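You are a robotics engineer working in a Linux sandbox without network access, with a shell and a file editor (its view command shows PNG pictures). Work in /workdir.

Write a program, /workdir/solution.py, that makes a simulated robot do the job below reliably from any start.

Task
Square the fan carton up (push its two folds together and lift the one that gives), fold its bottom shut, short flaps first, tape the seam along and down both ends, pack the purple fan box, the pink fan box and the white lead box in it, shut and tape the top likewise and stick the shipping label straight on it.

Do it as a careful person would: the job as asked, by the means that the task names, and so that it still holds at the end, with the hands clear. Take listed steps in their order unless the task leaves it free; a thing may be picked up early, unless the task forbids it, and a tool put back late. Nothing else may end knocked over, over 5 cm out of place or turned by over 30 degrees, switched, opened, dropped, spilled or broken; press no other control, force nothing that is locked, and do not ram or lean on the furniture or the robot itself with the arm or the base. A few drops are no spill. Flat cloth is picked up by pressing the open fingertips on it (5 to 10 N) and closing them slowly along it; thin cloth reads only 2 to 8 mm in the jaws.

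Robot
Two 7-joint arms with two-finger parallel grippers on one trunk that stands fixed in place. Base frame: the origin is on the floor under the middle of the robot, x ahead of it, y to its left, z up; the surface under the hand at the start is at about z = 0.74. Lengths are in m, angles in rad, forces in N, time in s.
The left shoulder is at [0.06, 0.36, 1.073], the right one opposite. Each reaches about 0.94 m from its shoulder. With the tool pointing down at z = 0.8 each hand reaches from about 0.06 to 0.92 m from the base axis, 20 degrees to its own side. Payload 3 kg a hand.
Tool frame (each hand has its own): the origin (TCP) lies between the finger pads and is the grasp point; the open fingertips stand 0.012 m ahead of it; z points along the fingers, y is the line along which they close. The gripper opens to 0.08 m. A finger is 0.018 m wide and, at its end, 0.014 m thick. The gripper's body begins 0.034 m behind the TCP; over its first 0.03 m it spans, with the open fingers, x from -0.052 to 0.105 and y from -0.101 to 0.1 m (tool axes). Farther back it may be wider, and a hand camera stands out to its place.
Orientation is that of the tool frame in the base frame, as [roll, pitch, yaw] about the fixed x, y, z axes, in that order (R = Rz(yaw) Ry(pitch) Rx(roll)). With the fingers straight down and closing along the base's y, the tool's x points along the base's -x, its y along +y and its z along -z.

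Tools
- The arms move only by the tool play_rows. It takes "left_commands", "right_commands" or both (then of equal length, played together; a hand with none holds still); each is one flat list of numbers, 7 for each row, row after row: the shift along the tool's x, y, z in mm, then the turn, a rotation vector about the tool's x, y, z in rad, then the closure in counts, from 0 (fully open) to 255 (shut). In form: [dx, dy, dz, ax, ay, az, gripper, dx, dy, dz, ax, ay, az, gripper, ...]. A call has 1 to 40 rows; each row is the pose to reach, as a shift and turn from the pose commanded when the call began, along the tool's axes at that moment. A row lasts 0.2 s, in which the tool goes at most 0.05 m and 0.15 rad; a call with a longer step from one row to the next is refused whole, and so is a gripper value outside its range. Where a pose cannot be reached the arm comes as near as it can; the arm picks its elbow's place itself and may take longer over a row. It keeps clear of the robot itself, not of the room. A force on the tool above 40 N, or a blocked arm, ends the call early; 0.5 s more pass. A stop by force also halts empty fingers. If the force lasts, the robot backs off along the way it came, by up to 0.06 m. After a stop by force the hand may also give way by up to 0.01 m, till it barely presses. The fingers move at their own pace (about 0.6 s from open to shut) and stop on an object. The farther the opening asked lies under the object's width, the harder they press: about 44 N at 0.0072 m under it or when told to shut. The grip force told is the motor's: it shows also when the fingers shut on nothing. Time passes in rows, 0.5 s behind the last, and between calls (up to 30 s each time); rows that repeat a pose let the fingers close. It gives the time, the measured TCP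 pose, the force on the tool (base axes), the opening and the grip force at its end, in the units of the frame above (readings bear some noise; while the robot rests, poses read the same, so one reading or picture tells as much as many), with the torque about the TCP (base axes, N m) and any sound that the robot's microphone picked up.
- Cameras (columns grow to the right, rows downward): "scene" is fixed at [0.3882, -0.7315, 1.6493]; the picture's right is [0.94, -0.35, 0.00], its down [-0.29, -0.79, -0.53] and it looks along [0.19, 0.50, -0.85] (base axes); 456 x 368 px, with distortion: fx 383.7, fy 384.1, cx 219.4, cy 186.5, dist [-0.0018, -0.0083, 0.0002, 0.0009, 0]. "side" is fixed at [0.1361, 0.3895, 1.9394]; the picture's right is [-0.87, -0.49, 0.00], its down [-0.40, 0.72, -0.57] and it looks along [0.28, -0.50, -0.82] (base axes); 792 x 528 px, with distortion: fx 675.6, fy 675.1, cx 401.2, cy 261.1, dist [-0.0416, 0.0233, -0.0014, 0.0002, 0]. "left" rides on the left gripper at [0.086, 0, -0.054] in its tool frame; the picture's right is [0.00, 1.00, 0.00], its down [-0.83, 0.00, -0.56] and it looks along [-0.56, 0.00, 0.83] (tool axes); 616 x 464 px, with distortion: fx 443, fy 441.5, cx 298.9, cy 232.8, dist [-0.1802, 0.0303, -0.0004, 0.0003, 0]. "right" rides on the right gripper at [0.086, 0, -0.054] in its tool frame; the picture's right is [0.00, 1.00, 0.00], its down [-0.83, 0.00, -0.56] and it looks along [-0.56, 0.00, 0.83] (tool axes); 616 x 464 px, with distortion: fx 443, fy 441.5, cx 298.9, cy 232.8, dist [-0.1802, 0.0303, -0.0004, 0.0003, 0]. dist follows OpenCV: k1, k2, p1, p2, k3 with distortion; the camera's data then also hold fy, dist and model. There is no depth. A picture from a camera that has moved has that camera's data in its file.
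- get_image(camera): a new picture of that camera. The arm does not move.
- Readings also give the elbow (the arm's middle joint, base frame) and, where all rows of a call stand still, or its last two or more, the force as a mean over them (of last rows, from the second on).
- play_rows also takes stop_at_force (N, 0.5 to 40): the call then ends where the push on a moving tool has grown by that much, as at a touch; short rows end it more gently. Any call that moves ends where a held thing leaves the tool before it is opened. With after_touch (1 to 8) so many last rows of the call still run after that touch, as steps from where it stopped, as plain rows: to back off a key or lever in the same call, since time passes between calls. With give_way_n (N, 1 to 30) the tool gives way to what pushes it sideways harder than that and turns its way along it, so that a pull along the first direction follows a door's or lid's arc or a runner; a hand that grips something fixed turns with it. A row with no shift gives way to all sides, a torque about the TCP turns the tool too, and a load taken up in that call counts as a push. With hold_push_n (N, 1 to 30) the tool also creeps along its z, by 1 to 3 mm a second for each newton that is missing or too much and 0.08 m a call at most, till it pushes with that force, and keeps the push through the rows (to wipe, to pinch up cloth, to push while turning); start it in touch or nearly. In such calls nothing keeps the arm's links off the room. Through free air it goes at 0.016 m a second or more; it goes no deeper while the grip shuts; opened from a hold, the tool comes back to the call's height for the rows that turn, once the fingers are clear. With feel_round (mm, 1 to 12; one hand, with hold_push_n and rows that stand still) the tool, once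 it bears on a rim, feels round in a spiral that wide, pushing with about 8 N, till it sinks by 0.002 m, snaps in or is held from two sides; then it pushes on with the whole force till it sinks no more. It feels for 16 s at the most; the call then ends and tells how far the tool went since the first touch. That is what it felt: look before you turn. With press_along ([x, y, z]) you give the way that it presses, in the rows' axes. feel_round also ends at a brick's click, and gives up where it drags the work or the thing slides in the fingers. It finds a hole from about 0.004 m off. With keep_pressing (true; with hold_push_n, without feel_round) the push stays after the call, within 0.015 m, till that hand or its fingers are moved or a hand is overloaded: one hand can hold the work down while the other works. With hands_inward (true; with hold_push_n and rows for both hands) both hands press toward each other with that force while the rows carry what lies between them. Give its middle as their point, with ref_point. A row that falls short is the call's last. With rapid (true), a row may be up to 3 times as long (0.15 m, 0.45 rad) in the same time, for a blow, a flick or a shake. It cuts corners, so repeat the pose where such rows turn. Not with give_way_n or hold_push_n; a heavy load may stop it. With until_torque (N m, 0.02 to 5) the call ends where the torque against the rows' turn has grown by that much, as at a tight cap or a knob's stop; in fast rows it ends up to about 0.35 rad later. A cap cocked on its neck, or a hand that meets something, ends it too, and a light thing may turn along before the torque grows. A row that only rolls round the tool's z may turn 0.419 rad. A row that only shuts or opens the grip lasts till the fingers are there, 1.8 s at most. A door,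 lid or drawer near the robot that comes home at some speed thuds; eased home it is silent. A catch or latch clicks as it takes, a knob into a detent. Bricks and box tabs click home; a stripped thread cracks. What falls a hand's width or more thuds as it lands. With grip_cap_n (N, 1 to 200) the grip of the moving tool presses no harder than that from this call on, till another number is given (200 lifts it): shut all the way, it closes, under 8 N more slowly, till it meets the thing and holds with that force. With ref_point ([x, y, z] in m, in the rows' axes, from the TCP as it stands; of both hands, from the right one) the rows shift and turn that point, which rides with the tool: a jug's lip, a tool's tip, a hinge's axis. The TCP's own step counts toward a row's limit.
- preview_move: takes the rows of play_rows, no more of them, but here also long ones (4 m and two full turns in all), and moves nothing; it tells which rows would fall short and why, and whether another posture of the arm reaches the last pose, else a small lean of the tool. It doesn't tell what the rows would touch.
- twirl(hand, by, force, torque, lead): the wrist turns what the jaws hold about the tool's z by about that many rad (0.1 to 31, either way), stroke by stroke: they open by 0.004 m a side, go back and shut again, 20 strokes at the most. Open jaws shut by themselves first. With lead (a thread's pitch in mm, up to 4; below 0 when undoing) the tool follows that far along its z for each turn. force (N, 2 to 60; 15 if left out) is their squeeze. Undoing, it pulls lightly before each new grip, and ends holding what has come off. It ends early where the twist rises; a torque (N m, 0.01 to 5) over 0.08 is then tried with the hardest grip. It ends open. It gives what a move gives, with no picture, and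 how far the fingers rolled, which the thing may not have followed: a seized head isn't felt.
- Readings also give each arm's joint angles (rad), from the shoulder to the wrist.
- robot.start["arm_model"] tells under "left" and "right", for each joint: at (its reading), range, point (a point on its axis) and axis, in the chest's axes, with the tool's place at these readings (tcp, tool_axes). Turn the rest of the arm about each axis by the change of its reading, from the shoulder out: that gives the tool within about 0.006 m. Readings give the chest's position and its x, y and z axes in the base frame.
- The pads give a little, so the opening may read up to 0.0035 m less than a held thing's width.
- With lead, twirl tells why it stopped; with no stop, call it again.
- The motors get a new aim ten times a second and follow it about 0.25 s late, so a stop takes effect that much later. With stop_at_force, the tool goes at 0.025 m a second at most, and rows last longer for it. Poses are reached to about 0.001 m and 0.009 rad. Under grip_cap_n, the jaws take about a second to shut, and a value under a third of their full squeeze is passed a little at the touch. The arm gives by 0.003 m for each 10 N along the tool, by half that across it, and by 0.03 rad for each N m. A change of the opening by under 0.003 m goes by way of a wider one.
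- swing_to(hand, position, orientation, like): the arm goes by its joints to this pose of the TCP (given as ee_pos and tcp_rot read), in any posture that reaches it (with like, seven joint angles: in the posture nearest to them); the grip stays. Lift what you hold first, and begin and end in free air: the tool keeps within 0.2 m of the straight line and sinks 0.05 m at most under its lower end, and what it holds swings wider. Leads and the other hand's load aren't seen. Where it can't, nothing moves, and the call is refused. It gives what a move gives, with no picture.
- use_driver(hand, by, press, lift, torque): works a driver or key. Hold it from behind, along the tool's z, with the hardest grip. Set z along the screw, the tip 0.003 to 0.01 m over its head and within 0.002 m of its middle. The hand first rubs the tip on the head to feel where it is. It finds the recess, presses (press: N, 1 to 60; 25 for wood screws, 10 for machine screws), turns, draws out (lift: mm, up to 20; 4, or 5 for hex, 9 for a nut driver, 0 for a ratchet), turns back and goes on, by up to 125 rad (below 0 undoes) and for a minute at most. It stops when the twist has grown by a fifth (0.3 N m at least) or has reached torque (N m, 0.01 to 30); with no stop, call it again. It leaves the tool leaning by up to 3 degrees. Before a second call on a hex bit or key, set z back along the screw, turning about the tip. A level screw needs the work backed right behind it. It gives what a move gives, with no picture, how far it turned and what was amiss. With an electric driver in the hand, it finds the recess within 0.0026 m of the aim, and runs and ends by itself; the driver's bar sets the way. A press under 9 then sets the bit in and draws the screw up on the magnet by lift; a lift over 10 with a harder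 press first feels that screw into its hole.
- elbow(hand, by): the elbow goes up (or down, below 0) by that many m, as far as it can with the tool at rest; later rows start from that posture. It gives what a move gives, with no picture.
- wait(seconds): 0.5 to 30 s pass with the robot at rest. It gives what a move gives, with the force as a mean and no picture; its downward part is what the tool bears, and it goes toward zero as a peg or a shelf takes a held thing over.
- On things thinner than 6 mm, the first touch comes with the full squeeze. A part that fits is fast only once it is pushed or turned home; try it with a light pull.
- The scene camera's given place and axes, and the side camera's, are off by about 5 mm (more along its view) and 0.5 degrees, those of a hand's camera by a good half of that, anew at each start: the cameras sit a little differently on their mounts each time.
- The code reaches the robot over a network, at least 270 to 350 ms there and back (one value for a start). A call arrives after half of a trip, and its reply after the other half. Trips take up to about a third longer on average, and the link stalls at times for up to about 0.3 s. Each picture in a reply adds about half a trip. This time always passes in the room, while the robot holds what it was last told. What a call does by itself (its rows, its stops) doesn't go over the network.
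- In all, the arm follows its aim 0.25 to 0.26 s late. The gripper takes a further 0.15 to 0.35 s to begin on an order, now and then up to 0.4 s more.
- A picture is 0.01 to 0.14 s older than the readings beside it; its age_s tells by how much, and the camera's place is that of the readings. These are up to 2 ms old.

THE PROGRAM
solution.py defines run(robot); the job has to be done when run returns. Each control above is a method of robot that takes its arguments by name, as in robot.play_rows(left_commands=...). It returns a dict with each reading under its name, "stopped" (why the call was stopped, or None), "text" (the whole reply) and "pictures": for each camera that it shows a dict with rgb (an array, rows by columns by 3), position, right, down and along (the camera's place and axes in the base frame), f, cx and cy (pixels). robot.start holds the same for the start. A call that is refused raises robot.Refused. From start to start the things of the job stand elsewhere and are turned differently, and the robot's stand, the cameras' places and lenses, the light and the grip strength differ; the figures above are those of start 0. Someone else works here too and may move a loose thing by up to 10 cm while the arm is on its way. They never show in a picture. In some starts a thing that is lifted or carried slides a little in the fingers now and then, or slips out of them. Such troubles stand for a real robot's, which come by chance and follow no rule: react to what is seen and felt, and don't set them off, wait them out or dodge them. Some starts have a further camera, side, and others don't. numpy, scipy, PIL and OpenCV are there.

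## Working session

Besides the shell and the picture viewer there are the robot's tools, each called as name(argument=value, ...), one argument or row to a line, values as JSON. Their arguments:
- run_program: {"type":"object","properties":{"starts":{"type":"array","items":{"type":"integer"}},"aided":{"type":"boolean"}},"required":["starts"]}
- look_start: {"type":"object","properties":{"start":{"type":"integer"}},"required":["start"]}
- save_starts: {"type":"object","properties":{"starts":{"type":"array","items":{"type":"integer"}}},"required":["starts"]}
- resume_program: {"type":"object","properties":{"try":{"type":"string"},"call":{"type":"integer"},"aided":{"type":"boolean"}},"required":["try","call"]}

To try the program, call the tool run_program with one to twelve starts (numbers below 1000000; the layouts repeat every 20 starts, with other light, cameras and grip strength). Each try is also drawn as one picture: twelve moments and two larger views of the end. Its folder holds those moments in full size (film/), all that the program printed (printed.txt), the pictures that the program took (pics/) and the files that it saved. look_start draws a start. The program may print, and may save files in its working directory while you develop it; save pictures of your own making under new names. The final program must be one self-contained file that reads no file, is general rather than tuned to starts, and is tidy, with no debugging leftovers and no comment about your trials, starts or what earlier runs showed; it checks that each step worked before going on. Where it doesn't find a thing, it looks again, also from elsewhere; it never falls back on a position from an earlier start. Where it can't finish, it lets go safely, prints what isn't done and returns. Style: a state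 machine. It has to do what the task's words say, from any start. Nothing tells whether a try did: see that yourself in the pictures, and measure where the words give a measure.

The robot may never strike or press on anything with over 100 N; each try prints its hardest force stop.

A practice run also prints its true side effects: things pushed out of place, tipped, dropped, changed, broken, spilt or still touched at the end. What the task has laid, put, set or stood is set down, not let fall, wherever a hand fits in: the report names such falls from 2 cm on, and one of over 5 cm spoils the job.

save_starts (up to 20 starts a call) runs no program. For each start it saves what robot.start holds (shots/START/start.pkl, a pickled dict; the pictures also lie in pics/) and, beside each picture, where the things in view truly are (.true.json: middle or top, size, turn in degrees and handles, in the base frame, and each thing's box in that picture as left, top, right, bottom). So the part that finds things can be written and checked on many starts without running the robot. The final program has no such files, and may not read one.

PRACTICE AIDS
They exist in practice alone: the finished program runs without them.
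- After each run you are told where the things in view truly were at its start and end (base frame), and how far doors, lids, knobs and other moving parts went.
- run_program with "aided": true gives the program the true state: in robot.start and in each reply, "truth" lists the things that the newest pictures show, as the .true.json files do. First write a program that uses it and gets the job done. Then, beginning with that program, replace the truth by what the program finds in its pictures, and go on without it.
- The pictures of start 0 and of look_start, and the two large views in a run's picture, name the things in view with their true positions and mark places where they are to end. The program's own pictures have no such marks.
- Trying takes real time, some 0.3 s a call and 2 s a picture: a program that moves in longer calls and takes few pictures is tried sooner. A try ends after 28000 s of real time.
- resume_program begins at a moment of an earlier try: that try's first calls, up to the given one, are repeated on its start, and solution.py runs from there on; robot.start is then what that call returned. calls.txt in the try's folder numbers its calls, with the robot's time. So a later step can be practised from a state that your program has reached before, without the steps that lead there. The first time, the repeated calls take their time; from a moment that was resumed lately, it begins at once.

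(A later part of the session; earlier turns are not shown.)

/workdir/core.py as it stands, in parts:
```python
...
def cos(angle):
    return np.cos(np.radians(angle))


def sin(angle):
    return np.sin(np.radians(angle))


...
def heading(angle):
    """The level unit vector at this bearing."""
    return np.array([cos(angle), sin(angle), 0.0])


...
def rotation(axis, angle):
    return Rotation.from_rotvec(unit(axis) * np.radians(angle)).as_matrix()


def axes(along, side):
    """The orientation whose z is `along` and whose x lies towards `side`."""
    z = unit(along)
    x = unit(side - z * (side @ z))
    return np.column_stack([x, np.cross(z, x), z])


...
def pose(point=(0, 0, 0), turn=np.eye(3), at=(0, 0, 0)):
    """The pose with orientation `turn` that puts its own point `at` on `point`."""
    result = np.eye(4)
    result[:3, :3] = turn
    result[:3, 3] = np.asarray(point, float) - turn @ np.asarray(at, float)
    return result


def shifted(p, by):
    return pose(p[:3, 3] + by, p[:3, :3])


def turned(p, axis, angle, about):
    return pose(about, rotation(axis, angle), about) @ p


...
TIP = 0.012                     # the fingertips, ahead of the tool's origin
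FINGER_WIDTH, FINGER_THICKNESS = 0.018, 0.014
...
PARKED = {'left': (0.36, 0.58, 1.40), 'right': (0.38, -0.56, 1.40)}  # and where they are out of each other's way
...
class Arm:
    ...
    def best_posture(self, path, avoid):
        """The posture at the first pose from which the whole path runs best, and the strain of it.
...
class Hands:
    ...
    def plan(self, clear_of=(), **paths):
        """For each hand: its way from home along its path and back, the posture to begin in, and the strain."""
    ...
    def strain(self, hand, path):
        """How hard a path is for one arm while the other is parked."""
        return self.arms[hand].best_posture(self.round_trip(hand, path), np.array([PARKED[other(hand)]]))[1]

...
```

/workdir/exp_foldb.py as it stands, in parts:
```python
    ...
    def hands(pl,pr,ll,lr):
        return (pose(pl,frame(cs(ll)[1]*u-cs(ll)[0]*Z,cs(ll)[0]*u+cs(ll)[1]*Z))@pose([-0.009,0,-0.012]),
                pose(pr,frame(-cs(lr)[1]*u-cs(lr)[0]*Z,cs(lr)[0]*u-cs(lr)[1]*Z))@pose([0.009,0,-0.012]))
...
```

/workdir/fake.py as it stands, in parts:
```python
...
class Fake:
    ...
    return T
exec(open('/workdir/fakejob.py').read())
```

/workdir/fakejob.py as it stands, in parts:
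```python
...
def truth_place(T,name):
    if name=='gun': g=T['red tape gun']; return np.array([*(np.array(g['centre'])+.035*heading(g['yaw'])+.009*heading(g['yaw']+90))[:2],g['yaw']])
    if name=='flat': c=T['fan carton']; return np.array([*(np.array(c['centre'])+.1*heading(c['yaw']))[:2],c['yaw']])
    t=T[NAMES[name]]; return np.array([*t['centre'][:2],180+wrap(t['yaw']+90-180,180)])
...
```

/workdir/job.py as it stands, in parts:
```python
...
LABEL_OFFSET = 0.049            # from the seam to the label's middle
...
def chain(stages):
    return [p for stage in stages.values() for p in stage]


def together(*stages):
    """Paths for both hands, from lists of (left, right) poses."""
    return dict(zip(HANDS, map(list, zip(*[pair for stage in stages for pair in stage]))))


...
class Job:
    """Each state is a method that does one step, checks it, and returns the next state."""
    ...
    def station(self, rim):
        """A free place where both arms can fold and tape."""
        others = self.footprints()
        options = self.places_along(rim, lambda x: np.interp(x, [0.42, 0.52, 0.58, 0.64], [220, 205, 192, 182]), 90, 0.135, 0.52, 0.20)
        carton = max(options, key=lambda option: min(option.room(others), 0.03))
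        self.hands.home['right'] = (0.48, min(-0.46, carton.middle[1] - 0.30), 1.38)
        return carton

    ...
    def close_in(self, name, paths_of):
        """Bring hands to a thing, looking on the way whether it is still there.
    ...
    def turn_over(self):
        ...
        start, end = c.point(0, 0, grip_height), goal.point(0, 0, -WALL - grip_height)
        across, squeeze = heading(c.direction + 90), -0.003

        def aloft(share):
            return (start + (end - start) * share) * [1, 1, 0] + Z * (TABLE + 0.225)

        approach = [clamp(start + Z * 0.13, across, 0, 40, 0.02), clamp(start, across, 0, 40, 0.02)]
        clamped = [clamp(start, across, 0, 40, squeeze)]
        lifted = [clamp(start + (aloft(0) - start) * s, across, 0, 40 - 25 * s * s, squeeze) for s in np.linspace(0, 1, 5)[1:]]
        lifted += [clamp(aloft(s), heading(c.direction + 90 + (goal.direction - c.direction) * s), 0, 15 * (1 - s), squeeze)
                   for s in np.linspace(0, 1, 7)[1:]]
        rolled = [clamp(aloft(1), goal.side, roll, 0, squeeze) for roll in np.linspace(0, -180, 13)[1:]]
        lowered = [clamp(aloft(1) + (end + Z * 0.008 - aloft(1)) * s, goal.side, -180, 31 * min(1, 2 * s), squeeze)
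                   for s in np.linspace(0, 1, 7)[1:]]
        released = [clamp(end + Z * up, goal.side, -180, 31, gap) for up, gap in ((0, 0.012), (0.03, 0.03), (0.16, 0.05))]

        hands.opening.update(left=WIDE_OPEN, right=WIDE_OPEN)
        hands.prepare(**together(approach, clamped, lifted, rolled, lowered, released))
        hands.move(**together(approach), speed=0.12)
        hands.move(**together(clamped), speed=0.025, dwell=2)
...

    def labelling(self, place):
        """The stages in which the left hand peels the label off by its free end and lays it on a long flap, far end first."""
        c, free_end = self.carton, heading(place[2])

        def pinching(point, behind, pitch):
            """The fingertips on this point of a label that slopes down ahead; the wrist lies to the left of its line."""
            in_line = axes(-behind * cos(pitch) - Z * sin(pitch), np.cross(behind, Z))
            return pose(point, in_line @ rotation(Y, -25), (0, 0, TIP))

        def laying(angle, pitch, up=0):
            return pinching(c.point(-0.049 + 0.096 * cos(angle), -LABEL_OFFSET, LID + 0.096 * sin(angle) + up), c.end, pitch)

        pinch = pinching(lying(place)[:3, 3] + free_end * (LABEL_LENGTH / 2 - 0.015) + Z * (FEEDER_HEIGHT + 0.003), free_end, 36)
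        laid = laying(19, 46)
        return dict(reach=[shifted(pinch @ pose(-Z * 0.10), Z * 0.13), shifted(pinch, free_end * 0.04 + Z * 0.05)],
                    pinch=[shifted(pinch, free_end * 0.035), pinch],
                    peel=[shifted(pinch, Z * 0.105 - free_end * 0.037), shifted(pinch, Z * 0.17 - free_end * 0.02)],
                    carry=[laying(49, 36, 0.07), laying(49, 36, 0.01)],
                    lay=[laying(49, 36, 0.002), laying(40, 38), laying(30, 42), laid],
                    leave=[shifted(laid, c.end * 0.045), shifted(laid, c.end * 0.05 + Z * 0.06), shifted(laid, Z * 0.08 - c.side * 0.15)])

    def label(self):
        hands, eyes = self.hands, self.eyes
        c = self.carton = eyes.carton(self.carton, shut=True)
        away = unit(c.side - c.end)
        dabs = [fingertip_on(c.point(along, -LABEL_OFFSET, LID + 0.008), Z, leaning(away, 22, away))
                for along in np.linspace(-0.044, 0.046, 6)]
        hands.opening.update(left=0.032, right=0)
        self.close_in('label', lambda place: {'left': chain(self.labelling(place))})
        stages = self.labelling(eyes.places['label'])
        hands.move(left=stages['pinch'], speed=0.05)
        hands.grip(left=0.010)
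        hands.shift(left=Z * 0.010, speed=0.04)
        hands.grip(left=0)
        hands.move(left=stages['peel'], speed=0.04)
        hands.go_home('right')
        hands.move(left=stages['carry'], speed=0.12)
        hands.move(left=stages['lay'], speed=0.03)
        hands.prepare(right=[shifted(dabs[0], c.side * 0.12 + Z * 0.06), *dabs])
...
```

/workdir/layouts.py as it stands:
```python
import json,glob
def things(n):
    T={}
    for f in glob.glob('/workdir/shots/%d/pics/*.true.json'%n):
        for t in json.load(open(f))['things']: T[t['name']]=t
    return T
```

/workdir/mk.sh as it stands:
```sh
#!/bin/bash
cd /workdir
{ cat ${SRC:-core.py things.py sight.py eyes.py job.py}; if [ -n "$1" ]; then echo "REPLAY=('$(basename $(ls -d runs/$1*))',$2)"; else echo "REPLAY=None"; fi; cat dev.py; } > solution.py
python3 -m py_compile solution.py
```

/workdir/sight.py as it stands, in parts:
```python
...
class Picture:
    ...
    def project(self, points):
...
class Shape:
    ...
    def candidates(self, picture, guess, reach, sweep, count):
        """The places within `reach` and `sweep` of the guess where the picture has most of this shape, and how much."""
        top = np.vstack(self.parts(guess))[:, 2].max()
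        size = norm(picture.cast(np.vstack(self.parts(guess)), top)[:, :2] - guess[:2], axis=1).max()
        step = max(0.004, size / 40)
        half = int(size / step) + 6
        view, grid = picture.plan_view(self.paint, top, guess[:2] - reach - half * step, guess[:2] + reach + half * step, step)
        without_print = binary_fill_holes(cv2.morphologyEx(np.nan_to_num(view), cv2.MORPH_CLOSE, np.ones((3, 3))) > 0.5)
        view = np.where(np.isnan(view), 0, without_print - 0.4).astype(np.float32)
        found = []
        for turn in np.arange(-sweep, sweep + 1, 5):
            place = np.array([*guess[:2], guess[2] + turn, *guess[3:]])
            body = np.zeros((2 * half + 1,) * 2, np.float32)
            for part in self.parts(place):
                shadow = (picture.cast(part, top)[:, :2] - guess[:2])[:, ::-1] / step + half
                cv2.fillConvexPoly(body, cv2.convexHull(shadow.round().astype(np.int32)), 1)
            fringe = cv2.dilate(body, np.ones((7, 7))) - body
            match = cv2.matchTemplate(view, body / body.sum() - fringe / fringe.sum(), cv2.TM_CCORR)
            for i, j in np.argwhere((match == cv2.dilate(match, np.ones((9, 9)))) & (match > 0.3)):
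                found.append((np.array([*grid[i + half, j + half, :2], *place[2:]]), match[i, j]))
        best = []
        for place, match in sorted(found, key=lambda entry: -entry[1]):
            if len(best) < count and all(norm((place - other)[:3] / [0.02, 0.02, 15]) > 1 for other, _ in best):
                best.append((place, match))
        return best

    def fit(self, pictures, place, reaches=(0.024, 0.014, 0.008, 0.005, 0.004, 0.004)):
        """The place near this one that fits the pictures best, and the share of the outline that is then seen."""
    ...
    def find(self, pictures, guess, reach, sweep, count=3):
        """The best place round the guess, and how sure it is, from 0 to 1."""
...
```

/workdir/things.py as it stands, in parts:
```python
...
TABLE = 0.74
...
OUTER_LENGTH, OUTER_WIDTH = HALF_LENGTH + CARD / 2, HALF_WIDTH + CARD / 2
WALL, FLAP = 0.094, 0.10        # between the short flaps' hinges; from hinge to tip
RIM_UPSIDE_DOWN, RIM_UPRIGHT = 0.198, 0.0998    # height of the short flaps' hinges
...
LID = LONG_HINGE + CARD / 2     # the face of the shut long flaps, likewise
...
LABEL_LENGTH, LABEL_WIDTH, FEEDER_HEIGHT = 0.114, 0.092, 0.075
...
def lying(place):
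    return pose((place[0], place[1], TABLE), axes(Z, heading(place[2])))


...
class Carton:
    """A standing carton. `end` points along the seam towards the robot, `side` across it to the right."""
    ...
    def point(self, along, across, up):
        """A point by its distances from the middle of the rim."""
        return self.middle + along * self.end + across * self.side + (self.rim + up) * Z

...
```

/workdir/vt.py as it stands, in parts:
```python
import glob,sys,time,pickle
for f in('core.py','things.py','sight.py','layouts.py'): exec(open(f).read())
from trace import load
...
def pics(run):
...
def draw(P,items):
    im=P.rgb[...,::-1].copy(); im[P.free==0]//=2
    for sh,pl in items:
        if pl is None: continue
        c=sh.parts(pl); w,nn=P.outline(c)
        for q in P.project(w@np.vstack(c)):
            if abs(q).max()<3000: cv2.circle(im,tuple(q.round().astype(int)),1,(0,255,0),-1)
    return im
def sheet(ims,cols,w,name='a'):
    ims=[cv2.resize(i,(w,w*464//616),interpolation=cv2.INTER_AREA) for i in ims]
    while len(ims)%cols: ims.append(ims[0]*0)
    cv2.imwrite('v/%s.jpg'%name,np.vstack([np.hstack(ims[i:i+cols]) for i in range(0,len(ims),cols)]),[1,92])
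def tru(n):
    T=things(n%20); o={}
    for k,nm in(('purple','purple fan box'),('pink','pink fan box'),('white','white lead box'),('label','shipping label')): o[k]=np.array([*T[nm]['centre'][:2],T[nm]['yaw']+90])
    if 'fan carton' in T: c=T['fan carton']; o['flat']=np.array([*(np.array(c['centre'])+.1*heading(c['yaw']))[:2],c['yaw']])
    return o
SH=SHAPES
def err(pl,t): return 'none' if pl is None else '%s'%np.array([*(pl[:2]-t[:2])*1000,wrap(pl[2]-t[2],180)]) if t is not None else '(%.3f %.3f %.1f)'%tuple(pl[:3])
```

```bash
cd /workdir && export OMP_NUM_THREADS=1 OPENBLAS_NUM_THREADS=1 && cat > t.py <<'E'
import sys
src=open('fake.py').read(); exec(src.replace("exec(open('/workdir/fakejob.py').read())","exec(open('/workdir/fakejob.py').read().split('if __name__')[0])"))
r=Fake(0); a=r.arms['left']; print(a.low,a.high); a=r.arms['right']; print(a.low,a.high)
def one(n):
    r=Fake(n); j=Job(r); j.eyes.edge=r.T['edge']-.006
    for k in('gun','label','purple','pink','white','flat'): j.eyes.places[k]=truth_place(r.T,k)
    j.to_pack=[]; c=j.carton=j.station(RIM_UPRIGHT); place=j.eyes.places['label']; free_end=heading(place[2])
    o='%2d c%s L%s:'%(n,c.place[:3],place)
    for cam in(1,-1):
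      for skew in(-50,-25,0,25):
        def pinching(point, behind, pitch):
            in_line = axes(-behind * cos(pitch) - Z * sin(pitch), np.cross(behind, Z))
            return pose(point, in_line @ rotation(Y, skew)@rotation(Z,0 if cam==1 else 180), (0, 0, TIP))
        def laying(angle, pitch, up=0):
            return pinching(c.point(-0.049 + 0.096 * cos(angle), -LABEL_OFFSET, LID + 0.096 * sin(angle) + up), c.end, pitch)
        pinch = pinching(lying(place)[:3, 3] + free_end * (LABEL_LENGTH / 2 - 0.015) + Z * (FEEDER_HEIGHT + 0.003), free_end, 36)
        laid=laying(19,46)
        A=[shifted(pinch,free_end*.04+Z*.1),shifted(pinch,free_end*.04),pinch,shifted(pinch,Z*.17)]; B=[laying(49,36,.07),laying(49,36),laid,shifted(laid,c.end*.045)]
        arm=j.hands.arms['left']; av=np.array([PARKED['right']])
        o+=' '+'/'.join('%.0f'%min(99,arm.best_posture(p,av)[1]*10) for p in(A,B,A+B))
      o+=' |'
    return o
from multiprocessing import Pool
with Pool(2) as p:
    for o in p.imap(one,[0,1,2,3,4,8,9,11,14,15,17,18]): print(o)
E
time python3 t.py
```

```text
[-2.86 -1.73 -2.86  0.5  -2.86 -0.58 -3.65] [2.86 1.73 2.86 3.04 2.86 3.12 2.08]
[-2.86 -1.73 -2.86  0.5  -2.86 -0.58 -3.65] [2.86 1.73 2.86 3.04 2.86 3.12 2.08]
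 0 c[  0.52  -0.27 205.  ] L[  0.67  -0.04 180.  ]: 6/1/99 6/0/6 0/0/0 0/99/99 | 2/0/99 6/0/6 0/0/0 0/99/99 |
 1 c[  0.4   -0.12 220.  ] L[  0.54   0.14 186.  ]: 10/1/99 99/0/99 1/0/1 0/0/0 | 2/0/99 99/0/99 1/0/1 0/0/0 |
 2 c[  0.54  -0.12 201.53] L[  0.72   0.05 176.  ]: 3/7/18 7/0/7 0/0/0 0/0/0 | 0/7/18 7/0/7 0/0/0 0/0/0 |
 3 c[  0.48  -0.26 210.7 ] L[  0.6   -0.01 179.  ]: 7/0/99 9/0/9 0/0/0 0/99/99 | 3/0/99 9/0/9 0/0/0 0/99/99 |
 4 c[  0.45  -0.14 215.2 ] L[  0.57   0.11 180.  ]: 99/1/99 99/0/99 0/0/0 0/0/0 | 1/0/99 99/0/99 0/0/0 0/0/0 |
 8 c[  0.45  -0.12 215.2 ] L[  0.63   0.09 155.  ]: 9/1/99 4/0/99 11/0/99 0/0/0 | 0/0/99 0/0/99 11/0/99 0/0/0 |
 9 c[  0.52  -0.23 205.  ] L[  0.66   0.   181.  ]: 8/1/99 8/0/8 0/0/0 0/1/1 | 2/1/99 8/0/8 0/0/0 0/1/1 |
11 c[  0.52  -0.12 205.  ] L[  0.69   0.12 143.  ]: 1/4/15 6/0/10 6/0/10 5/0/6 | 0/4/15 0/0/7 1/0/10 5/0/5 |
14 c[  0.4   -0.17 220.  ] L[  0.52   0.06 180.  ]: 99/0/99 99/0/99 0/0/0 0/0/0 | 3/0/99 99/0/99 0/0/0 0/0/0 |
15 c[  0.5   -0.18 207.7 ] L[  0.62   0.06 180.  ]: 7/1/99 99/0/99 0/0/0 0/0/0 | 1/1/99 99/0/99 0/0/0 0/0/0 |
17 c[  0.64  -0.16 182.5 ] L[  0.83   0.04 176.  ]: 2/3/3 3/0/3 0/0/0 0/0/0 | 0/3/3 2/0/3 0/0/0 0/0/0 |
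18 c[  0.57  -0.16 193.55] L[  0.76   0.04 163.  ]: 2/14/14 2/0/3 2/0/2 0/0/0 | 0/14/14 0/0/3 2/0/2 0/0/0 |
real	0m16.082s
user	0m29.078s
sys	0m0.211s
```

```bash
cd /workdir && export OMP_NUM_THREADS=1 OPENBLAS_NUM_THREADS=1 && python3 - <<'E'
s=open('job.py').read()
s=s.replace('''            """The fingertips on this point of a label that slopes down ahead; the wrist lies to the left of its line."""
            in_line = axes(-behind * cos(pitch) - Z * sin(pitch), np.cross(behind, Z))
            return pose(point, in_line @ rotation(Y, -25), (0, 0, TIP))
''','''            """The fingertips on this point of a label that slopes down ahead."""
            return pose(point, axes(-behind * cos(pitch) - Z * sin(pitch), np.cross(behind, Z)), (0, 0, TIP))
''')
open('job.py','w').write(s)
E
time python3 fake.py 0 1 3 4 8 11 14 17
```

```text
 0 sta:0.52,-0.35,221 squ:0.52,-0.28,205 tur:0.48,-0.32,180 squ:0.52,-0.27,205 t=864
     stand_up: lJ 0.054 j3@sta205
 1 sta:0.38,-0.17,221 squ:0.40,-0.12,220 tur:0.41,-0.12,180 squ:0.40,-0.12,220 t=899
     make_room: rJ 0.077 j4@clo109
     turn_over: lE -0.083 [ 0.34 -0.02  0.97]@tur442; lJ 0.000 j5@tur442
     fetch_gun: rJ 0.078 j4@clo109
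     tape: rC -0.005 leaflet:link12@tap378
 3 sta:0.46,-0.36,221 squ:0.48,-0.34,210 tur:0.46,-0.36,180 squ:0.48,-0.26,210 t=909
     stand_up: lJ 0.059 j5@sta202
     fold: AA -0.041 l12/0@fol276
     turn_over: lE -0.034 [ 0.42 -0.24  0.97]@tur442; lJ 0.000 j5@tur442
     white: rC 0.003 label:h18@pac503
     tape: lE -0.004 [ 0.46 -0.02  1.02]@tap402
 4 sta:0.43,-0.24,221 squ:0.45,-0.14,215 tur:0.46,-0.15,180 squ:0.45,-0.14,215 t=852
     turn_over: lE -0.040 [ 0.39 -0.05  0.97]@tur442; lJ 0.000 j5@tur442; lC 0.002 purple:h54@tur446
     white: lC 0.008 label:h56@pac502
 8 sta:0.43,-0.18,221 squ:0.45,-0.14,215 tur:0.46,-0.18,180 squ:0.45,-0.12,215 t=874
     turn_over: lE -0.040 [ 0.39 -0.05  0.97]@tur442; lJ 0.000 j5@tur442
     label: lE -0.344 [ 0.34 -0.14  0.95]@lab569; lJ 0.000 j6@clo104; lC -0.012 table:h0@lab554; AA -0.007 l9/0@lab569
11 sta:0.52,-0.18,221 squ:0.52,-0.12,205 tur:0.50,-0.17,180 squ:0.52,-0.12,205 t=842
     label: lE -0.216 [ 0.41 -0.12  0.95]@lab569; lJ 0.000 j7@clo104; AA 0.010 l37/9@lab569; HH -0.001 r39/body@lab564
14 sta:0.38,-0.25,221 squ:0.40,-0.19,220 tur:0.41,-0.22,180 squ:0.40,-0.17,220 t=865
     turn_over: lE -0.095 [ 0.35 -0.09  0.97]@tur442; lJ 0.000 j5@tur442
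     square: rJ 0.029 j4@car224
     tape: lE -0.047 [0.42 0.02 1.02]@tap402; lJ 0.000 j3@tap402; rC -0.005 leaflet:link12@tap378
17 sta:0.63,-0.25,221 squ:0.64,-0.16,182 tur:0.63,-0.15,180 whi:0.63,-0.21,180 squ:0.64,-0.16,182 t=900
     stand_up: lJ 0.060 j4@sta199
     return_gun: rC 0.005 leaflet:h104@put331
     fold: lJ 0.037 j1@fol286
     return_gun: rC 0.005 leaflet:h104@put331
real	2m4.762s
user	4m3.339s
sys	0m0.199s
```

```bash
cd /workdir && export OMP_NUM_THREADS=1 OPENBLAS_NUM_THREADS=1 && cat > t.py <<'E'
import sys
src=open('fake.py').read(); exec(src.replace("exec(open('/workdir/fakejob.py').read())","exec(open('/workdir/fakejob.py').read().split('if __name__')[0])"))
def one(a):
    n,c,goal=a
    r=Fake(n); j=Job(r); c=Carton(*c,90,RIM_UPSIDE_DOWN); goal=Carton(*goal,90,RIM_UPRIGHT)
    grip_height = 0.018 - WALL
    def clamp(middle, across, roll, pitch, gap):
        poses = []
        for sign in (-1, 1):
            flat = pose(middle + sign * across * (OUTER_WIDTH + gap), rotation(across, roll) @ axes(-sign * across, -Z), (0, 0, TIP))
            edge = flat[:3, 3] + flat[:3, 2] * TIP + Z * FINGER_WIDTH / 2
            poses.append(turned(flat, np.cross(sign * across, Z), pitch, edge))
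        return poses
    start, end = c.point(0, 0, grip_height), goal.point(0, 0, -WALL - grip_height)
    across, squeeze = heading(c.direction + 90), -0.003
    def aloft(share): return (start + (end - start) * share) * [1, 1, 0] + Z * (TABLE + 0.225)
    o='%d:'%n
    for p1,ex,sg in ((15,1,-1),(40,1,-1),(40,2,-1),(40,3,-1),(30,3,-1),(40,2,1)):
        approach = [clamp(start + Z * 0.13, across, 0, 40, 0.02), clamp(start, across, 0, 40, 0.02)]
        lifted = [clamp(start + (aloft(0) - start) * s, across, 0, 40 - (40-p1) * s * s, squeeze) for s in np.linspace(0, 1, 5)[1:]]
        lifted += [clamp(aloft(s), heading(c.direction + 90 + (goal.direction - c.direction) * s), 0, p1 * (1 - s**ex), squeeze) for s in np.linspace(0, 1, 7)[1:]]
        rolled = [clamp(aloft(1), goal.side, roll, 0, squeeze) for roll in np.linspace(0, sg*180, 13)[1:]]
        lowered = [clamp(aloft(1) + (end + Z * 0.008 - aloft(1)) * s, goal.side, -180, 31 * min(1, 2 * s), squeeze) for s in np.linspace(0, 1, 7)[1:]]
        released = [clamp(end + Z * up, goal.side, -180, 31, gap) for up, gap in ((0, 0.012), (0.03, 0.03), (0.16, 0.05))]
        P=j.hands.plan(**together(approach,lifted,rolled,lowered,released))
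        o+='  %.1f/%.1f'%(P['left'][2],P['right'][2])
    return o
from multiprocessing import Pool
with Pool(2) as p:
    for o in p.imap(one,[(1,(.4,-.12,220),(.41,-.12,180)),(14,(.4,-.19,220),(.41,-.22,180)),(3,(.48,-.34,210),(.46,-.36,180)),(4,(.45,-.14,215),(.46,-.15,180)),(0,(.52,-.28,205),(.48,-.32,180)),(17,(.64,-.16,182),(.63,-.15,180))]): print(o)
E
time python3 t.py
```

```text
1:  412.1/0.1  0.9/0.1  0.5/0.1  0.6/0.1  0.7/0.1  1483.3/6209.6
14:  510.0/0.0  0.7/0.0  0.3/0.0  0.3/0.0  0.5/0.0  1864.7/7337.4
3:  67.6/0.0  0.2/0.0  0.1/0.0  0.1/0.0  0.1/0.0  180.2/7276.2
4:  99.4/0.0  0.3/0.0  0.2/0.0  0.2/0.0  0.3/0.0  990.3/6273.6
0:  0.5/0.0  0.0/0.0  0.0/0.0  0.0/0.0  0.0/0.0  141.6/7043.3
17:  0.0/0.0  0.0/0.0  0.0/0.0  0.0/0.0  0.0/0.0  1086.9/3764.0
real	0m10.052s
user	0m17.350s
sys	0m0.251s
```

```bash
cd /workdir && export OMP_NUM_THREADS=1 OPENBLAS_NUM_THREADS=1 && python3 - <<'E'
s=open('job.py').read()
s=s.replace('''        lifted = [clamp(start + (aloft(0) - start) * s, across, 0, 40 - 25 * s * s, squeeze) for s in np.linspace(0, 1, 5)[1:]]
        lifted += [clamp(aloft(s), heading(c.direction + 90 + (goal.direction - c.direction) * s), 0, 15 * (1 - s), squeeze)
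                   for s in np.linspace(0, 1, 7)[1:]]
''','''        lifted = [clamp(aloft(s), heading(c.direction + 90 + (goal.direction - c.direction) * s), 0, 40 * (1 - s * s), squeeze)
                  for s in np.linspace(0, 1, 11)]
''')
s=s.replace('''    def labelling(self, place):''','''    def labelling(self, place, skew):''')
s=s.replace('''            """The fingertips on this point of a label that slopes down ahead."""
            return pose(point, axes(-behind * cos(pitch) - Z * sin(pitch), np.cross(behind, Z)), (0, 0, TIP))
''','''            """The fingertips on this point of a label that slopes down ahead, at an angle of `skew` to its length."""
            in_line = axes(-behind * cos(pitch) - Z * sin(pitch), np.cross(behind, Z))
            return pose(point, in_line @ rotation(Y, skew), (0, 0, TIP))
''')
s=s.replace('''        self.close_in('label', lambda place: {'left': chain(self.labelling(place))})
        stages = self.labelling(eyes.places['label'])
''','''        skew = min((0, 15, 30), key=lambda skew: hands.strain('left', chain(self.labelling(eyes.places['label'], skew))) + skew / 100)
        self.close_in('label', lambda place: {'left': chain(self.labelling(place, skew))})
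        stages = self.labelling(eyes.places['label'], skew)
''')
open('job.py','w').write(s)
E
time python3 fake.py 8 11 18 14; ./mk.sh
```

```text
 8 sta:0.43,-0.18,221 squ:0.45,-0.14,215 tur:0.46,-0.18,180 squ:0.45,-0.12,215 t=875
     label: AA -0.022 l7/7@lab566
11 sta:0.52,-0.18,221 squ:0.52,-0.12,205 tur:0.50,-0.17,180 squ:0.52,-0.12,205 t=843
     label: AA -0.011 l8/6@lab570; HH 0.004 r8/body@lab570
18 sta:0.57,-0.24,221 squ:0.57,-0.17,193 tur:0.57,-0.22,180 squ:0.57,-0.16,193 t=846
     stand_up: lC 0.006 white:h76@sta198
     label: AA 0.019 l39/9@lab569
14 sta:0.38,-0.25,221 squ:0.40,-0.19,220 tur:0.41,-0.22,180 squ:0.40,-0.17,220 t=866
     square: rJ 0.029 j4@car224
     tape: lE -0.047 [0.42 0.02 1.02]@tap402; lJ 0.000 j3@tap402; rC -0.005 leaflet:link12@tap378
real	0m46.748s
user	1m27.612s
sys	0m0.232s
```

run_program(
  starts=[26,22,25,33],
  aided=true,
)

```text
start 26: the program ran to its end; ended at 96 s after 47 calls; force stops 0; side effects: none; picture: runs/040_start26/film.png
truly, at the start (base frame, m): purple fan box middle [0.504, 0.169, 0.778], turned -97.0 degrees; fan carton inside top [0.422, -0.122, 0.843], turned -80.0 degrees; pink fan box middle [0.569, 0.272, 0.778], turned 77.0 degrees; white lead box middle [0.448, 0.082, 0.76], turned -79.0 degrees; shipping label middle [0.679, 0.138, 0.815], turned -103.0 degrees; red scrap tray middle [0.648, 0.425, 0.755], turned -90.0 degrees; new impeller middle [0.523, 0.465, 0.752], turned -90.0 degrees; label feeder middle [0.704, 0.132, 0.777], turned -103.0 degrees; fan carton left wall middle [0.462, -0.094, 0.749], turned to 2.0 degrees (shut 90.0, open 0.0); fan carton left top flap middle [0.558, -0.077, 0.749], turned to 0.0 degrees (shut 90.0, open 0.0);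 fan carton front top flap middle [0.566, -0.096, 0.742], turned to 0.0 degrees (shut 90.0, open 0.0); fan carton back wall middle [0.502, -0.31, 0.753], turned to 178.0 degrees (shut 90.0, open 0.0); fan carton back top flap middle [0.601, -0.292, 0.753], turned to 0.0 degrees (shut 90.0, open 0.0); fan carton right wall middle [0.505, -0.33, 0.745], turned to 2.0 degrees (shut 90.0, open 0.0); fan carton right top flap middle [0.601, -0.313, 0.745], turned to -0.0 degrees (shut 90.0, open 0.0); broken impeller middle [0.443, 0.545, 0.752], turned -90.0 degrees
truly, at the end (base frame, m): fan carton middle [0.466, -0.114, 0.742], turned -80.0 degrees; purple fan box middle [0.504, 0.169, 0.778], turned -97.0 degrees; fan carton inside top [0.422, -0.122, 0.843], turned -80.0 degrees; pink fan box middle [0.569, 0.272, 0.778], turned 77.0 degrees; white lead box middle [0.448, 0.082, 0.76], turned -79.0 degrees; shipping label middle [0.679, 0.138, 0.815], turned -103.0 degrees; fan carton left wall middle [0.462, -0.094, 0.749], turned to 2.0 degrees (shut 90.0, open 0.0); fan carton left top flap middle [0.558, -0.077, 0.749], turned to 0.0 degrees (shut 90.0, open 0.0); fan carton left bottom flap middle [0.367, -0.111, 0.749], turned to 0.0 degrees (shut 90.0, open 0.0); fan carton front top flap middle [0.566, -0.096, 0.742], turned to 0.0 degrees (shut 90.0, open 0.0); fan carton front bottom flap middle [0.366, -0.132, 0.742], turned to 0.0 degrees (shut 90.0, open 0.0); label feeder middle [0.704, 0.132, 0.777], turned -103.0 degrees; fan carton back wall middle [0.502, -0.31, 0.753], turned to 178.0 degrees (shut 90.0, open 0.0); fan carton back top flap middle [0.601, -0.292, 0.753], turned to 0.0 degrees (shut 90.0, open 0.0); fan carton back bottom flap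 middle [0.402, -0.328, 0.753], turned to 0.0 degrees (shut 90.0, open 0.0); fan carton right wall middle [0.505, -0.33, 0.745], turned to 2.0 degrees (shut 90.0, open 0.0)
truly, parts that move: fan carton left wall turns from 90 (shut) to 0 (open) degrees: 2 at the start, 2 to 2 on the way, 2 at the end; fan carton left top flap turns from 90 (shut) to 0 (open) degrees: 0 at the start, 0 to 0 on the way, 0 at the end; fan carton front top flap turns from 90 (shut) to 0 (open) degrees: 0 at the start, 0 to 0 on the way, 0 at the end; fan carton back wall turns from 90 (shut) to 0 (open) degrees: 178 at the start, 178 to 178 on the way, 178 at the end; fan carton back top flap turns from 90 (shut) to 0 (open) degrees: 0 at the start, 0 to 0 on the way, 0 at the end; fan carton right wall turns from 90 (shut) to 0 (open) degrees: 2 at the start, 2 to 2 on the way, 2 at the end; fan carton right top flap turns from 90 (shut) to 0 (open) degrees: -0 at the start, -0 to -0 on the way, -0 at the end; fan carton right bottom flap turns from 90 (shut) to 0 (open) degrees: -0 at the start, -0 to -0 on the way, -0 at the end
#0 survey
#6 make_room
#6 stand_up
#46 ABORT cannot get to: flat

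start 22: the program ran to its end; ended at 85 s after 47 calls; force stops 0; side effects: none; picture: runs/040_start22/film.png
truly, at the start (base frame, m): fan carton middle [0.561, -0.196, 0.742], turned -98.0 degrees; purple fan box middle [0.531, 0.086, 0.778], turned -91.0 degrees; fan carton inside top [0.517, -0.19, 0.843], turned -98.0 degrees; pink fan box middle [0.546, 0.26, 0.778], turned 10.0 degrees; white lead box middle [0.593, 0.004, 0.76], turned -83.0 degrees; shipping label middle [0.721, 0.049, 0.815], turned -94.0 degrees; fan carton back bottom flap middle [0.432, -0.38, 0.753], turned to 0.0 degrees (shut 90.0, open 0.0); label feeder middle [0.747, 0.047, 0.777], turned -94.0 degrees; fan carton back wall middle [0.533, -0.394, 0.753], turned to 178.0 degrees (shut 90.0, open 0.0); fan carton left bottom flap middle [0.467, -0.162, 0.749], turned to 0.0 degrees (shut 90.0, open 0.0); fan carton front bottom flap middle [0.461, -0.182, 0.742], turned to 0.0 degrees (shut 90.0, open 0.0); fan carton left wall middle [0.564, -0.176, 0.749], turned to 2.0 degrees (shut 90.0, open 0.0); fan carton right bottom flap middle [0.433, -0.4, 0.745], turned to -0.0 degrees (shut 90.0, open 0.0); fan carton right wall middle [0.53, -0.414, 0.745], turned to 2.0 degrees (shut 90.0, open 0.0); new impeller middle [0.573, 0.415, 0.752], turned -90.0 degrees; red scrap tray middle [0.698, 0.375, 0.755], turned -90.0 degrees
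truly, at the end (base frame, m): fan carton middle [0.561, -0.196, 0.742], turned -98.0 degrees; purple fan box middle [0.531, 0.086, 0.778], turned -91.0 degrees; fan carton inside top [0.517, -0.19, 0.843], turned -98.0 degrees; pink fan box middle [0.546, 0.26, 0.778], turned 10.0 degrees; white lead box middle [0.593, 0.004, 0.76], turned -83.0 degrees; shipping label middle [0.721, 0.049, 0.815], turned -94.0 degrees; fan carton right wall middle [0.53, -0.414, 0.745], turned to 2.0 degrees (shut 90.0, open 0.0); fan carton back wall middle [0.533, -0.394, 0.753], turned to 178.0 degrees (shut 90.0, open 0.0); fan carton left wall middle [0.564, -0.176, 0.749], turned to 2.0 degrees (shut 90.0, open 0.0); fan carton right top flap middle [0.626, -0.428, 0.745], turned to -0.0 degrees (shut 90.0, open 0.0); fan carton right bottom flap middle [0.433, -0.4, 0.745], turned to -0.0 degrees (shut 90.0, open 0.0); label feeder middle [0.747, 0.047, 0.777], turned -94.0 degrees; fan carton back top flap middle [0.633, -0.408, 0.753], turned to 0.0 degrees (shut 90.0, open 0.0); fan carton left top flap middle [0.66, -0.19, 0.749], turned to 0.0 degrees (shut 90.0, open 0.0); fan carton back bottom flap middle [0.432, -0.38, 0.753], turned to 0.0 degrees (shut 90.0, open 0.0); fan carton left bottom flap middle [0.467, -0.162, 0.749], turned to 0.0 degrees (shut 90.0, open 0.0)
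truly, parts that move: fan carton back bottom flap turns from 90 (shut) to 0 (open) degrees: 0 at the start, 0 to 0 on the way, 0 at the end; fan carton back wall turns from 90 (shut) to 0 (open) degrees: 178 at the start, 178 to 178 on the way, 178 at the end; fan carton left bottom flap turns from 90 (shut) to 0 (open) degrees: 0 at the start, 0 to 0 on the way, 0 at the end; fan carton front bottom flap turns from 90 (shut) to 0 (open) degrees: 0 at the start, 0 to 0 on the way, 0 at the end; fan carton left wall turns from 90 (shut) to 0 (open) degrees: 2 at the start, 2 to 2 on the way, 2 at the end; fan carton right bottom flap turns from 90 (shut) to 0 (open) degrees: -0 at the start, -0 to -0 on the way, -0 at the end; fan carton right wall turns from 90 (shut) to 0 (open) degrees: 2 at the start, 2 to 2 on the way, 2 at the end; fan carton back top flap turns from 90 (shut) to 0 (open) degrees: 0 at the start, 0 to 0 on the way, 0 at the end
#0 survey
#6 make_room
#6 stand_up
#46 ABORT cannot get to: flat

start 25: the program ran to its end; ended at 95 s after 47 calls; force stops 0; side effects: none; picture: runs/040_start25/film.png
truly, at the start (base frame, m): fan carton middle [0.448, -0.17, 0.742], turned -90.0 degrees; purple fan box middle [0.385, 0.088, 0.778], turned -90.0 degrees; fan carton inside top [0.403, -0.17, 0.843], turned -90.0 degrees; pink fan box middle [0.342, 0.25, 0.778], turned -66.0 degrees; white lead box middle [0.398, 0.009, 0.76], turned -89.0 degrees; shipping label middle [0.568, 0.06, 0.815], turned -90.0 degrees; fan carton back top flap middle [0.549, -0.37, 0.753], turned to 0.0 degrees (shut 90.0, open 0.0); leaflet middle [0.787, -0.29, 0.873], turned -90.0 degrees; fan carton right top flap middle [0.545,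 -0.39, 0.745], turned to -0.0 degrees (shut 90.0, open 0.0); label feeder middle [0.594, 0.06, 0.777], turned -90.0 degrees; fan carton back wall middle [0.448, -0.37, 0.753], turned to 178.0 degrees (shut 90.0, open 0.0); fan carton right wall middle [0.448, -0.39, 0.745], turned to 2.0 degrees (shut 90.0, open 0.0); red scrap tray middle [0.548, 0.375, 0.755], turned -90.0 degrees; fan carton front top flap middle [0.549, -0.17, 0.742], turned to 0.0 degrees (shut 90.0, open 0.0); fan carton left top flap middle [0.545, -0.15, 0.749], turned to 0.0 degrees (shut 90.0, open 0.0); fan carton back bottom flap middle [0.347, -0.37, 0.753], turned to 0.0 degrees (shut 90.0, open 0.0)
truly, at the end (base frame, m): fan carton middle [0.448, -0.17, 0.742], turned -90.0 degrees; purple fan box middle [0.385, 0.088, 0.778], turned -90.0 degrees; fan carton inside top [0.403, -0.17, 0.843], turned -90.0 degrees; pink fan box middle [0.342, 0.25, 0.778], turned -66.0 degrees; white lead box middle [0.398, 0.009, 0.76], turned -89.0 degrees; shipping label middle [0.568, 0.06, 0.815], turned -90.0 degrees; fan carton left wall middle [0.448, -0.15, 0.749], turned to 2.0 degrees (shut 90.0, open 0.0); label feeder middle [0.594, 0.06, 0.777], turned -90.0 degrees; fan carton left bottom flap middle [0.351, -0.15, 0.749], turned to 0.0 degrees (shut 90.0, open 0.0); fan carton left top flap middle [0.545, -0.15, 0.749], turned to 0.0 degrees (shut 90.0, open 0.0); fan carton front bottom flap middle [0.347, -0.17, 0.742], turned to 0.0 degrees (shut 90.0, open 0.0); fan carton front top flap middle [0.549, -0.17, 0.742], turned to 0.0 degrees (shut 90.0, open 0.0); fan carton back wall middle [0.448, -0.37, 0.753], turned to 178.0 degrees (shut 90.0, open 0.0); fan carton back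 bottom flap middle [0.347, -0.37, 0.753], turned to 0.0 degrees (shut 90.0, open 0.0); fan carton back top flap middle [0.549, -0.37, 0.753], turned to 0.0 degrees (shut 90.0, open 0.0); fan carton right wall middle [0.448, -0.39, 0.745], turned to 2.0 degrees (shut 90.0, open 0.0)
truly, parts that move: fan carton back top flap turns from 90 (shut) to 0 (open) degrees: 0 at the start, 0 to 0 on the way, 0 at the end; fan carton right top flap turns from 90 (shut) to 0 (open) degrees: -0 at the start, -0 to -0 on the way, -0 at the end; fan carton back wall turns from 90 (shut) to 0 (open) degrees: 178 at the start, 178 to 178 on the way, 178 at the end; fan carton right wall turns from 90 (shut) to 0 (open) degrees: 2 at the start, 2 to 2 on the way, 2 at the end; fan carton front top flap turns from 90 (shut) to 0 (open) degrees: 0 at the start, 0 to 0 on the way, 0 at the end; fan carton left top flap turns from 90 (shut) to 0 (open) degrees: 0 at the start, 0 to 0 on the way, 0 at the end; fan carton back bottom flap turns from 90 (shut) to 0 (open) degrees: 0 at the start, 0 to 0 on the way, 0 at the end; fan carton right bottom flap turns from 90 (shut) to 0 (open) degrees: -0 at the start, -0 to -0 on the way, -0 at the end
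#0 survey
#6 make_room
#6 stand_up
#46 ABORT cannot get to: flat

start 33: the program ran to its end; ended at 104 s after 47 calls; force stops 0; side effects: none; picture: runs/040_start33/film.png
truly, at the start (base frame, m): fan carton middle [0.468, -0.225, 0.742], turned -96.0 degrees; purple fan box middle [0.412, 0.044, 0.778], turned -96.0 degrees; fan carton inside top [0.424, -0.221, 0.843], turned -96.0 degrees; pink fan box middle [0.489, 0.155, 0.778], turned -111.0 degrees; white lead box middle [0.505, -0.042, 0.76], turned -100.0 degrees; shipping label middle [0.652, -0.024, 0.815], turned -87.0 degrees; fan carton left wall middle [0.47, -0.205, 0.749], turned to 2.0 degrees (shut 90.0, open 0.0); fan carton left top flap middle [0.567, -0.215, 0.749], turned to 0.0 degrees (shut 90.0, open 0.0); fan carton left bottom flap middle [0.373, -0.196, 0.749], turned to 0.0 degrees (shut 90.0, open 0.0); fan carton front top flap middle [0.569, -0.235, 0.742], turned to 0.0 degrees (shut 90.0, open 0.0); fan carton front bottom flap middle [0.368, -0.215, 0.742], turned to 0.0 degrees (shut 90.0, open 0.0); fan carton back wall middle [0.449, -0.424, 0.753], turned to 178.0 degrees (shut 90.0, open 0.0); label feeder middle [0.678, -0.022, 0.777], turned -87.0 degrees; fan carton back top flap middle [0.55, -0.434, 0.753], turned to 0.0 degrees (shut 90.0, open 0.0); fan carton back bottom flap middle [0.348, -0.414, 0.753], turned to 0.0 degrees (shut 90.0, open 0.0); fan carton right wall middle [0.447, -0.444, 0.745], turned to 2.0 degrees (shut 90.0, open 0.0)
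truly, at the end (base frame, m): fan carton middle [0.468, -0.225, 0.742], turned -96.0 degrees; purple fan box middle [0.412, 0.044, 0.778], turned -96.0 degrees; fan carton inside top [0.424, -0.221, 0.843], turned -96.0 degrees; pink fan box middle [0.489, 0.155, 0.778], turned -111.0 degrees; white lead box middle [0.505, -0.042, 0.76], turned -100.0 degrees; shipping label middle [0.652, -0.024, 0.815], turned -87.0 degrees; fan carton left wall middle [0.47, -0.205, 0.749], turned to 2.0 degrees (shut 90.0, open 0.0); fan carton left bottom flap middle [0.373, -0.196, 0.749], turned to 0.0 degrees (shut 90.0, open 0.0); fan carton left top flap middle [0.567, -0.215, 0.749], turned to 0.0 degrees (shut 90.0, open 0.0); fan carton front bottom flap middle [0.368, -0.215, 0.742], turned to 0.0 degrees (shut 90.0, open 0.0); fan carton front top flap middle [0.569, -0.235, 0.742], turned to 0.0 degrees (shut 90.0, open 0.0); label feeder middle [0.678, -0.022, 0.777], turned -87.0 degrees; fan carton back wall middle [0.449, -0.424, 0.753], turned to 178.0 degrees (shut 90.0, open 0.0); fan carton back bottom flap middle [0.348, -0.414, 0.753], turned to 0.0 degrees (shut 90.0, open 0.0); fan carton back top flap middle [0.55, -0.434, 0.753], turned to 0.0 degrees (shut 90.0, open 0.0); fan carton right wall middle [0.447, -0.444, 0.745], turned to 2.0 degrees (shut 90.0, open 0.0)
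truly, parts that move: fan carton left wall turns from 90 (shut) to 0 (open) degrees: 2 at the start, 2 to 2 on the way, 2 at the end; fan carton left top flap turns from 90 (shut) to 0 (open) degrees: 0 at the start, 0 to 0 on the way, 0 at the end; fan carton left bottom flap turns from 90 (shut) to 0 (open) degrees: 0 at the start, 0 to 0 on the way, 0 at the end; fan carton front top flap turns from 90 (shut) to 0 (open) degrees: 0 at the start, 0 to 0 on the way, 0 at the end; fan carton front bottom flap turns from 90 (shut) to 0 (open) degrees: 0 at the start, 0 to 0 on the way, 0 at the end; fan carton back wall turns from 90 (shut) to 0 (open) degrees: 178 at the start, 178 to 178 on the way, 178 at the end; fan carton back top flap turns from 90 (shut) to 0 (open) degrees: 0 at the start, 0 to 0 on the way, 0 at the end; fan carton back bottom flap turns from 90 (shut) to 0 (open) degrees: 0 at the start, 0 to 0 on the way, 0 at the end
#0 survey
#6 make_room
#6 stand_up
#46 ABORT cannot get to: flat
```

```bash
cd /workdir && export OMP_NUM_THREADS=1 OPENBLAS_NUM_THREADS=1 && cat > t.py <<'E'
exec(open('vt.py').read())
ims=[]
for run,n in(('040_start26',26),('040_start22',22)):
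    P=pics(run); t=tru(n)['flat']
    for k in(2,4):
        pl,s=SH['flat'].find(P[k:k+2],t,.13 if k==2 else .04,40 if k==2 else 10); print(run,k,err(pl,t),s)
        ims+=[draw(p,[(SH['flat'],t)]) for p in P[k:k+2]]
sheet(ims,4,400)
E
python3 t.py
```

```text
040_start26 2 [4.4 1.9 1.2] 0.6004243
040_start26 4 [ 2.5 -2.8  0.3] 0.9633889
040_start22 2 [ 1.5  8.7 -0.4] 0.61073154
040_start22 4 [ 4.9 -2.2  0.7] 0.8745591
```

View /workdir/v/a.jpg

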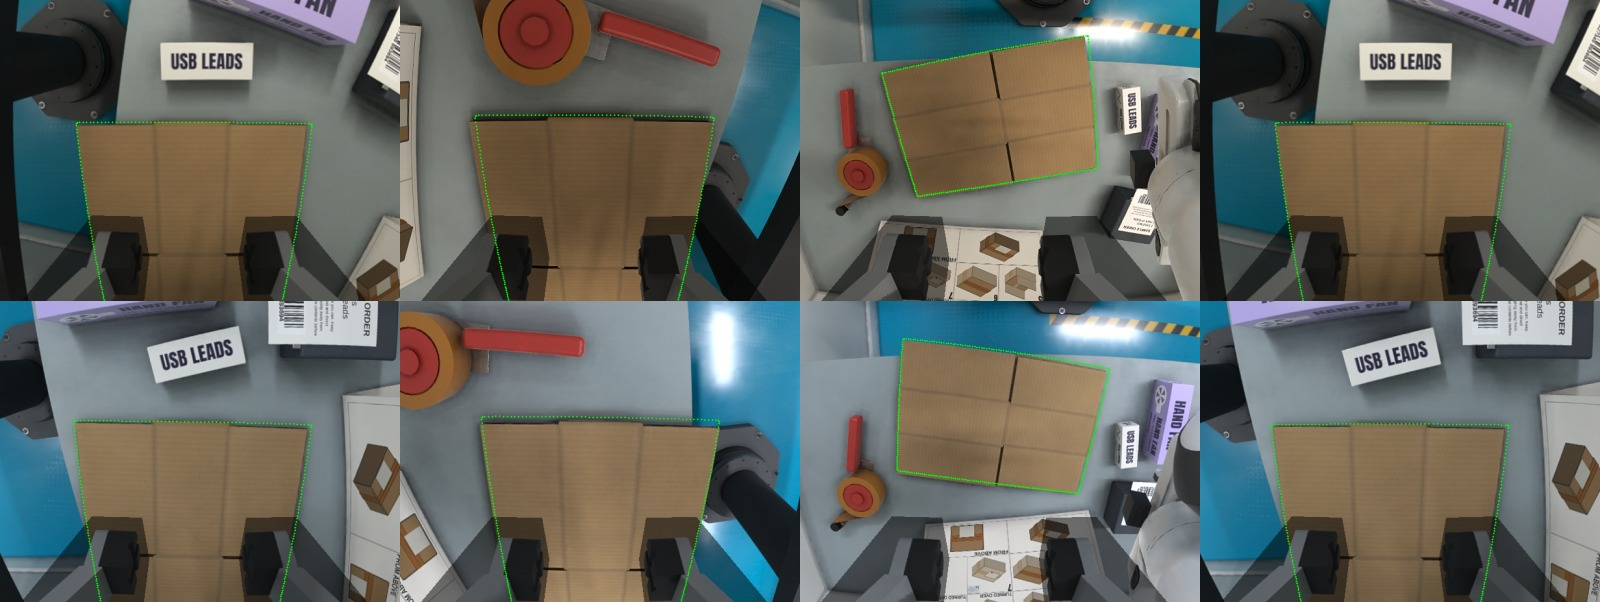

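```bash
cd /workdir && export OMP_NUM_THREADS=1 OPENBLAS_NUM_THREADS=1 && python3 - <<'E'
s=open('sight.py').read()
s=s.replace('''        view = np.where(np.isnan(view), 0, without_print - 0.4).astype(np.float32)
        found = []
''','''        seen = np.isfinite(view).astype(np.float32)
        view = seen * (without_print - np.float32(0.4))

        def mean_under(mask):
            total, share = (cv2.matchTemplate(image, mask / mask.sum(), cv2.TM_CCORR) for image in (view, seen))
            return total / np.maximum(share, 0.5)

        found = []
''')
s=s.replace('''            fringe = cv2.dilate(body, np.ones((7, 7))) - body
            match = cv2.matchTemplate(view, body / body.sum() - fringe / fringe.sum(), cv2.TM_CCORR)
''','''            match = mean_under(body) - mean_under(cv2.dilate(body, np.ones((7, 7))) - body)
''')
open('sight.py','w').write(s)
E
cat > t.py <<'E'
exec(open('vt.py').read())
ims=[]
for n in(26,22,25,33):
    P=pics('040_start%d'%n); t=tru(n)['flat']
    pl,s=SH['flat'].find(P[2:4],t,.13,40); print(n,err(pl,t),s,[err(SH['flat'].fit([p],t)[0],t) for p in P[2:4]])
    for p,sg in zip(P[2:4],(-1,1)):
        u=heading(t[2]); v=heading(t[2]+90)
        a,b=np.meshgrid(np.arange(-.16,.16,.0008),np.arange(.24,.20,-.0004))
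        G=lying(t)[:3,3]+a[...,None]*v+sg*b[...,None]*u+Z*.006
        px=p.project(G).astype(np.float32); im=cv2.remap(p.rgb[...,::-1].copy(),px[...,0],px[...,1],1); im[50,::4]=(0,255,0); ims.append(im)
cv2.imwrite('v/a.jpg',np.vstack([np.hstack(ims[i:i+2]) for i in range(0,8,2)]))
E
python3 t.py
```

```text
26 [4.4 1.9 1.2] 0.8358783 ['[-5.3 -3.8  0.4]', '[6.4 6.  0.2]']
22 [ 1.5  8.7 -0.4] 0.8525062 ['[-0.9 -3.8 -0.7]', '[ 4.5  8.4 -0.3]']
25 [-1.7  0.5 -0.1] 0.8818447 ['[-1.9 -3.3 -0.1]', '[4.2 3.6 0.1]']
33 [ 8.1 -0.2  0.5] 0.8304699 ['[ 1.5 -3.4  0.3]', '[9.4 3.4 0.2]']
```

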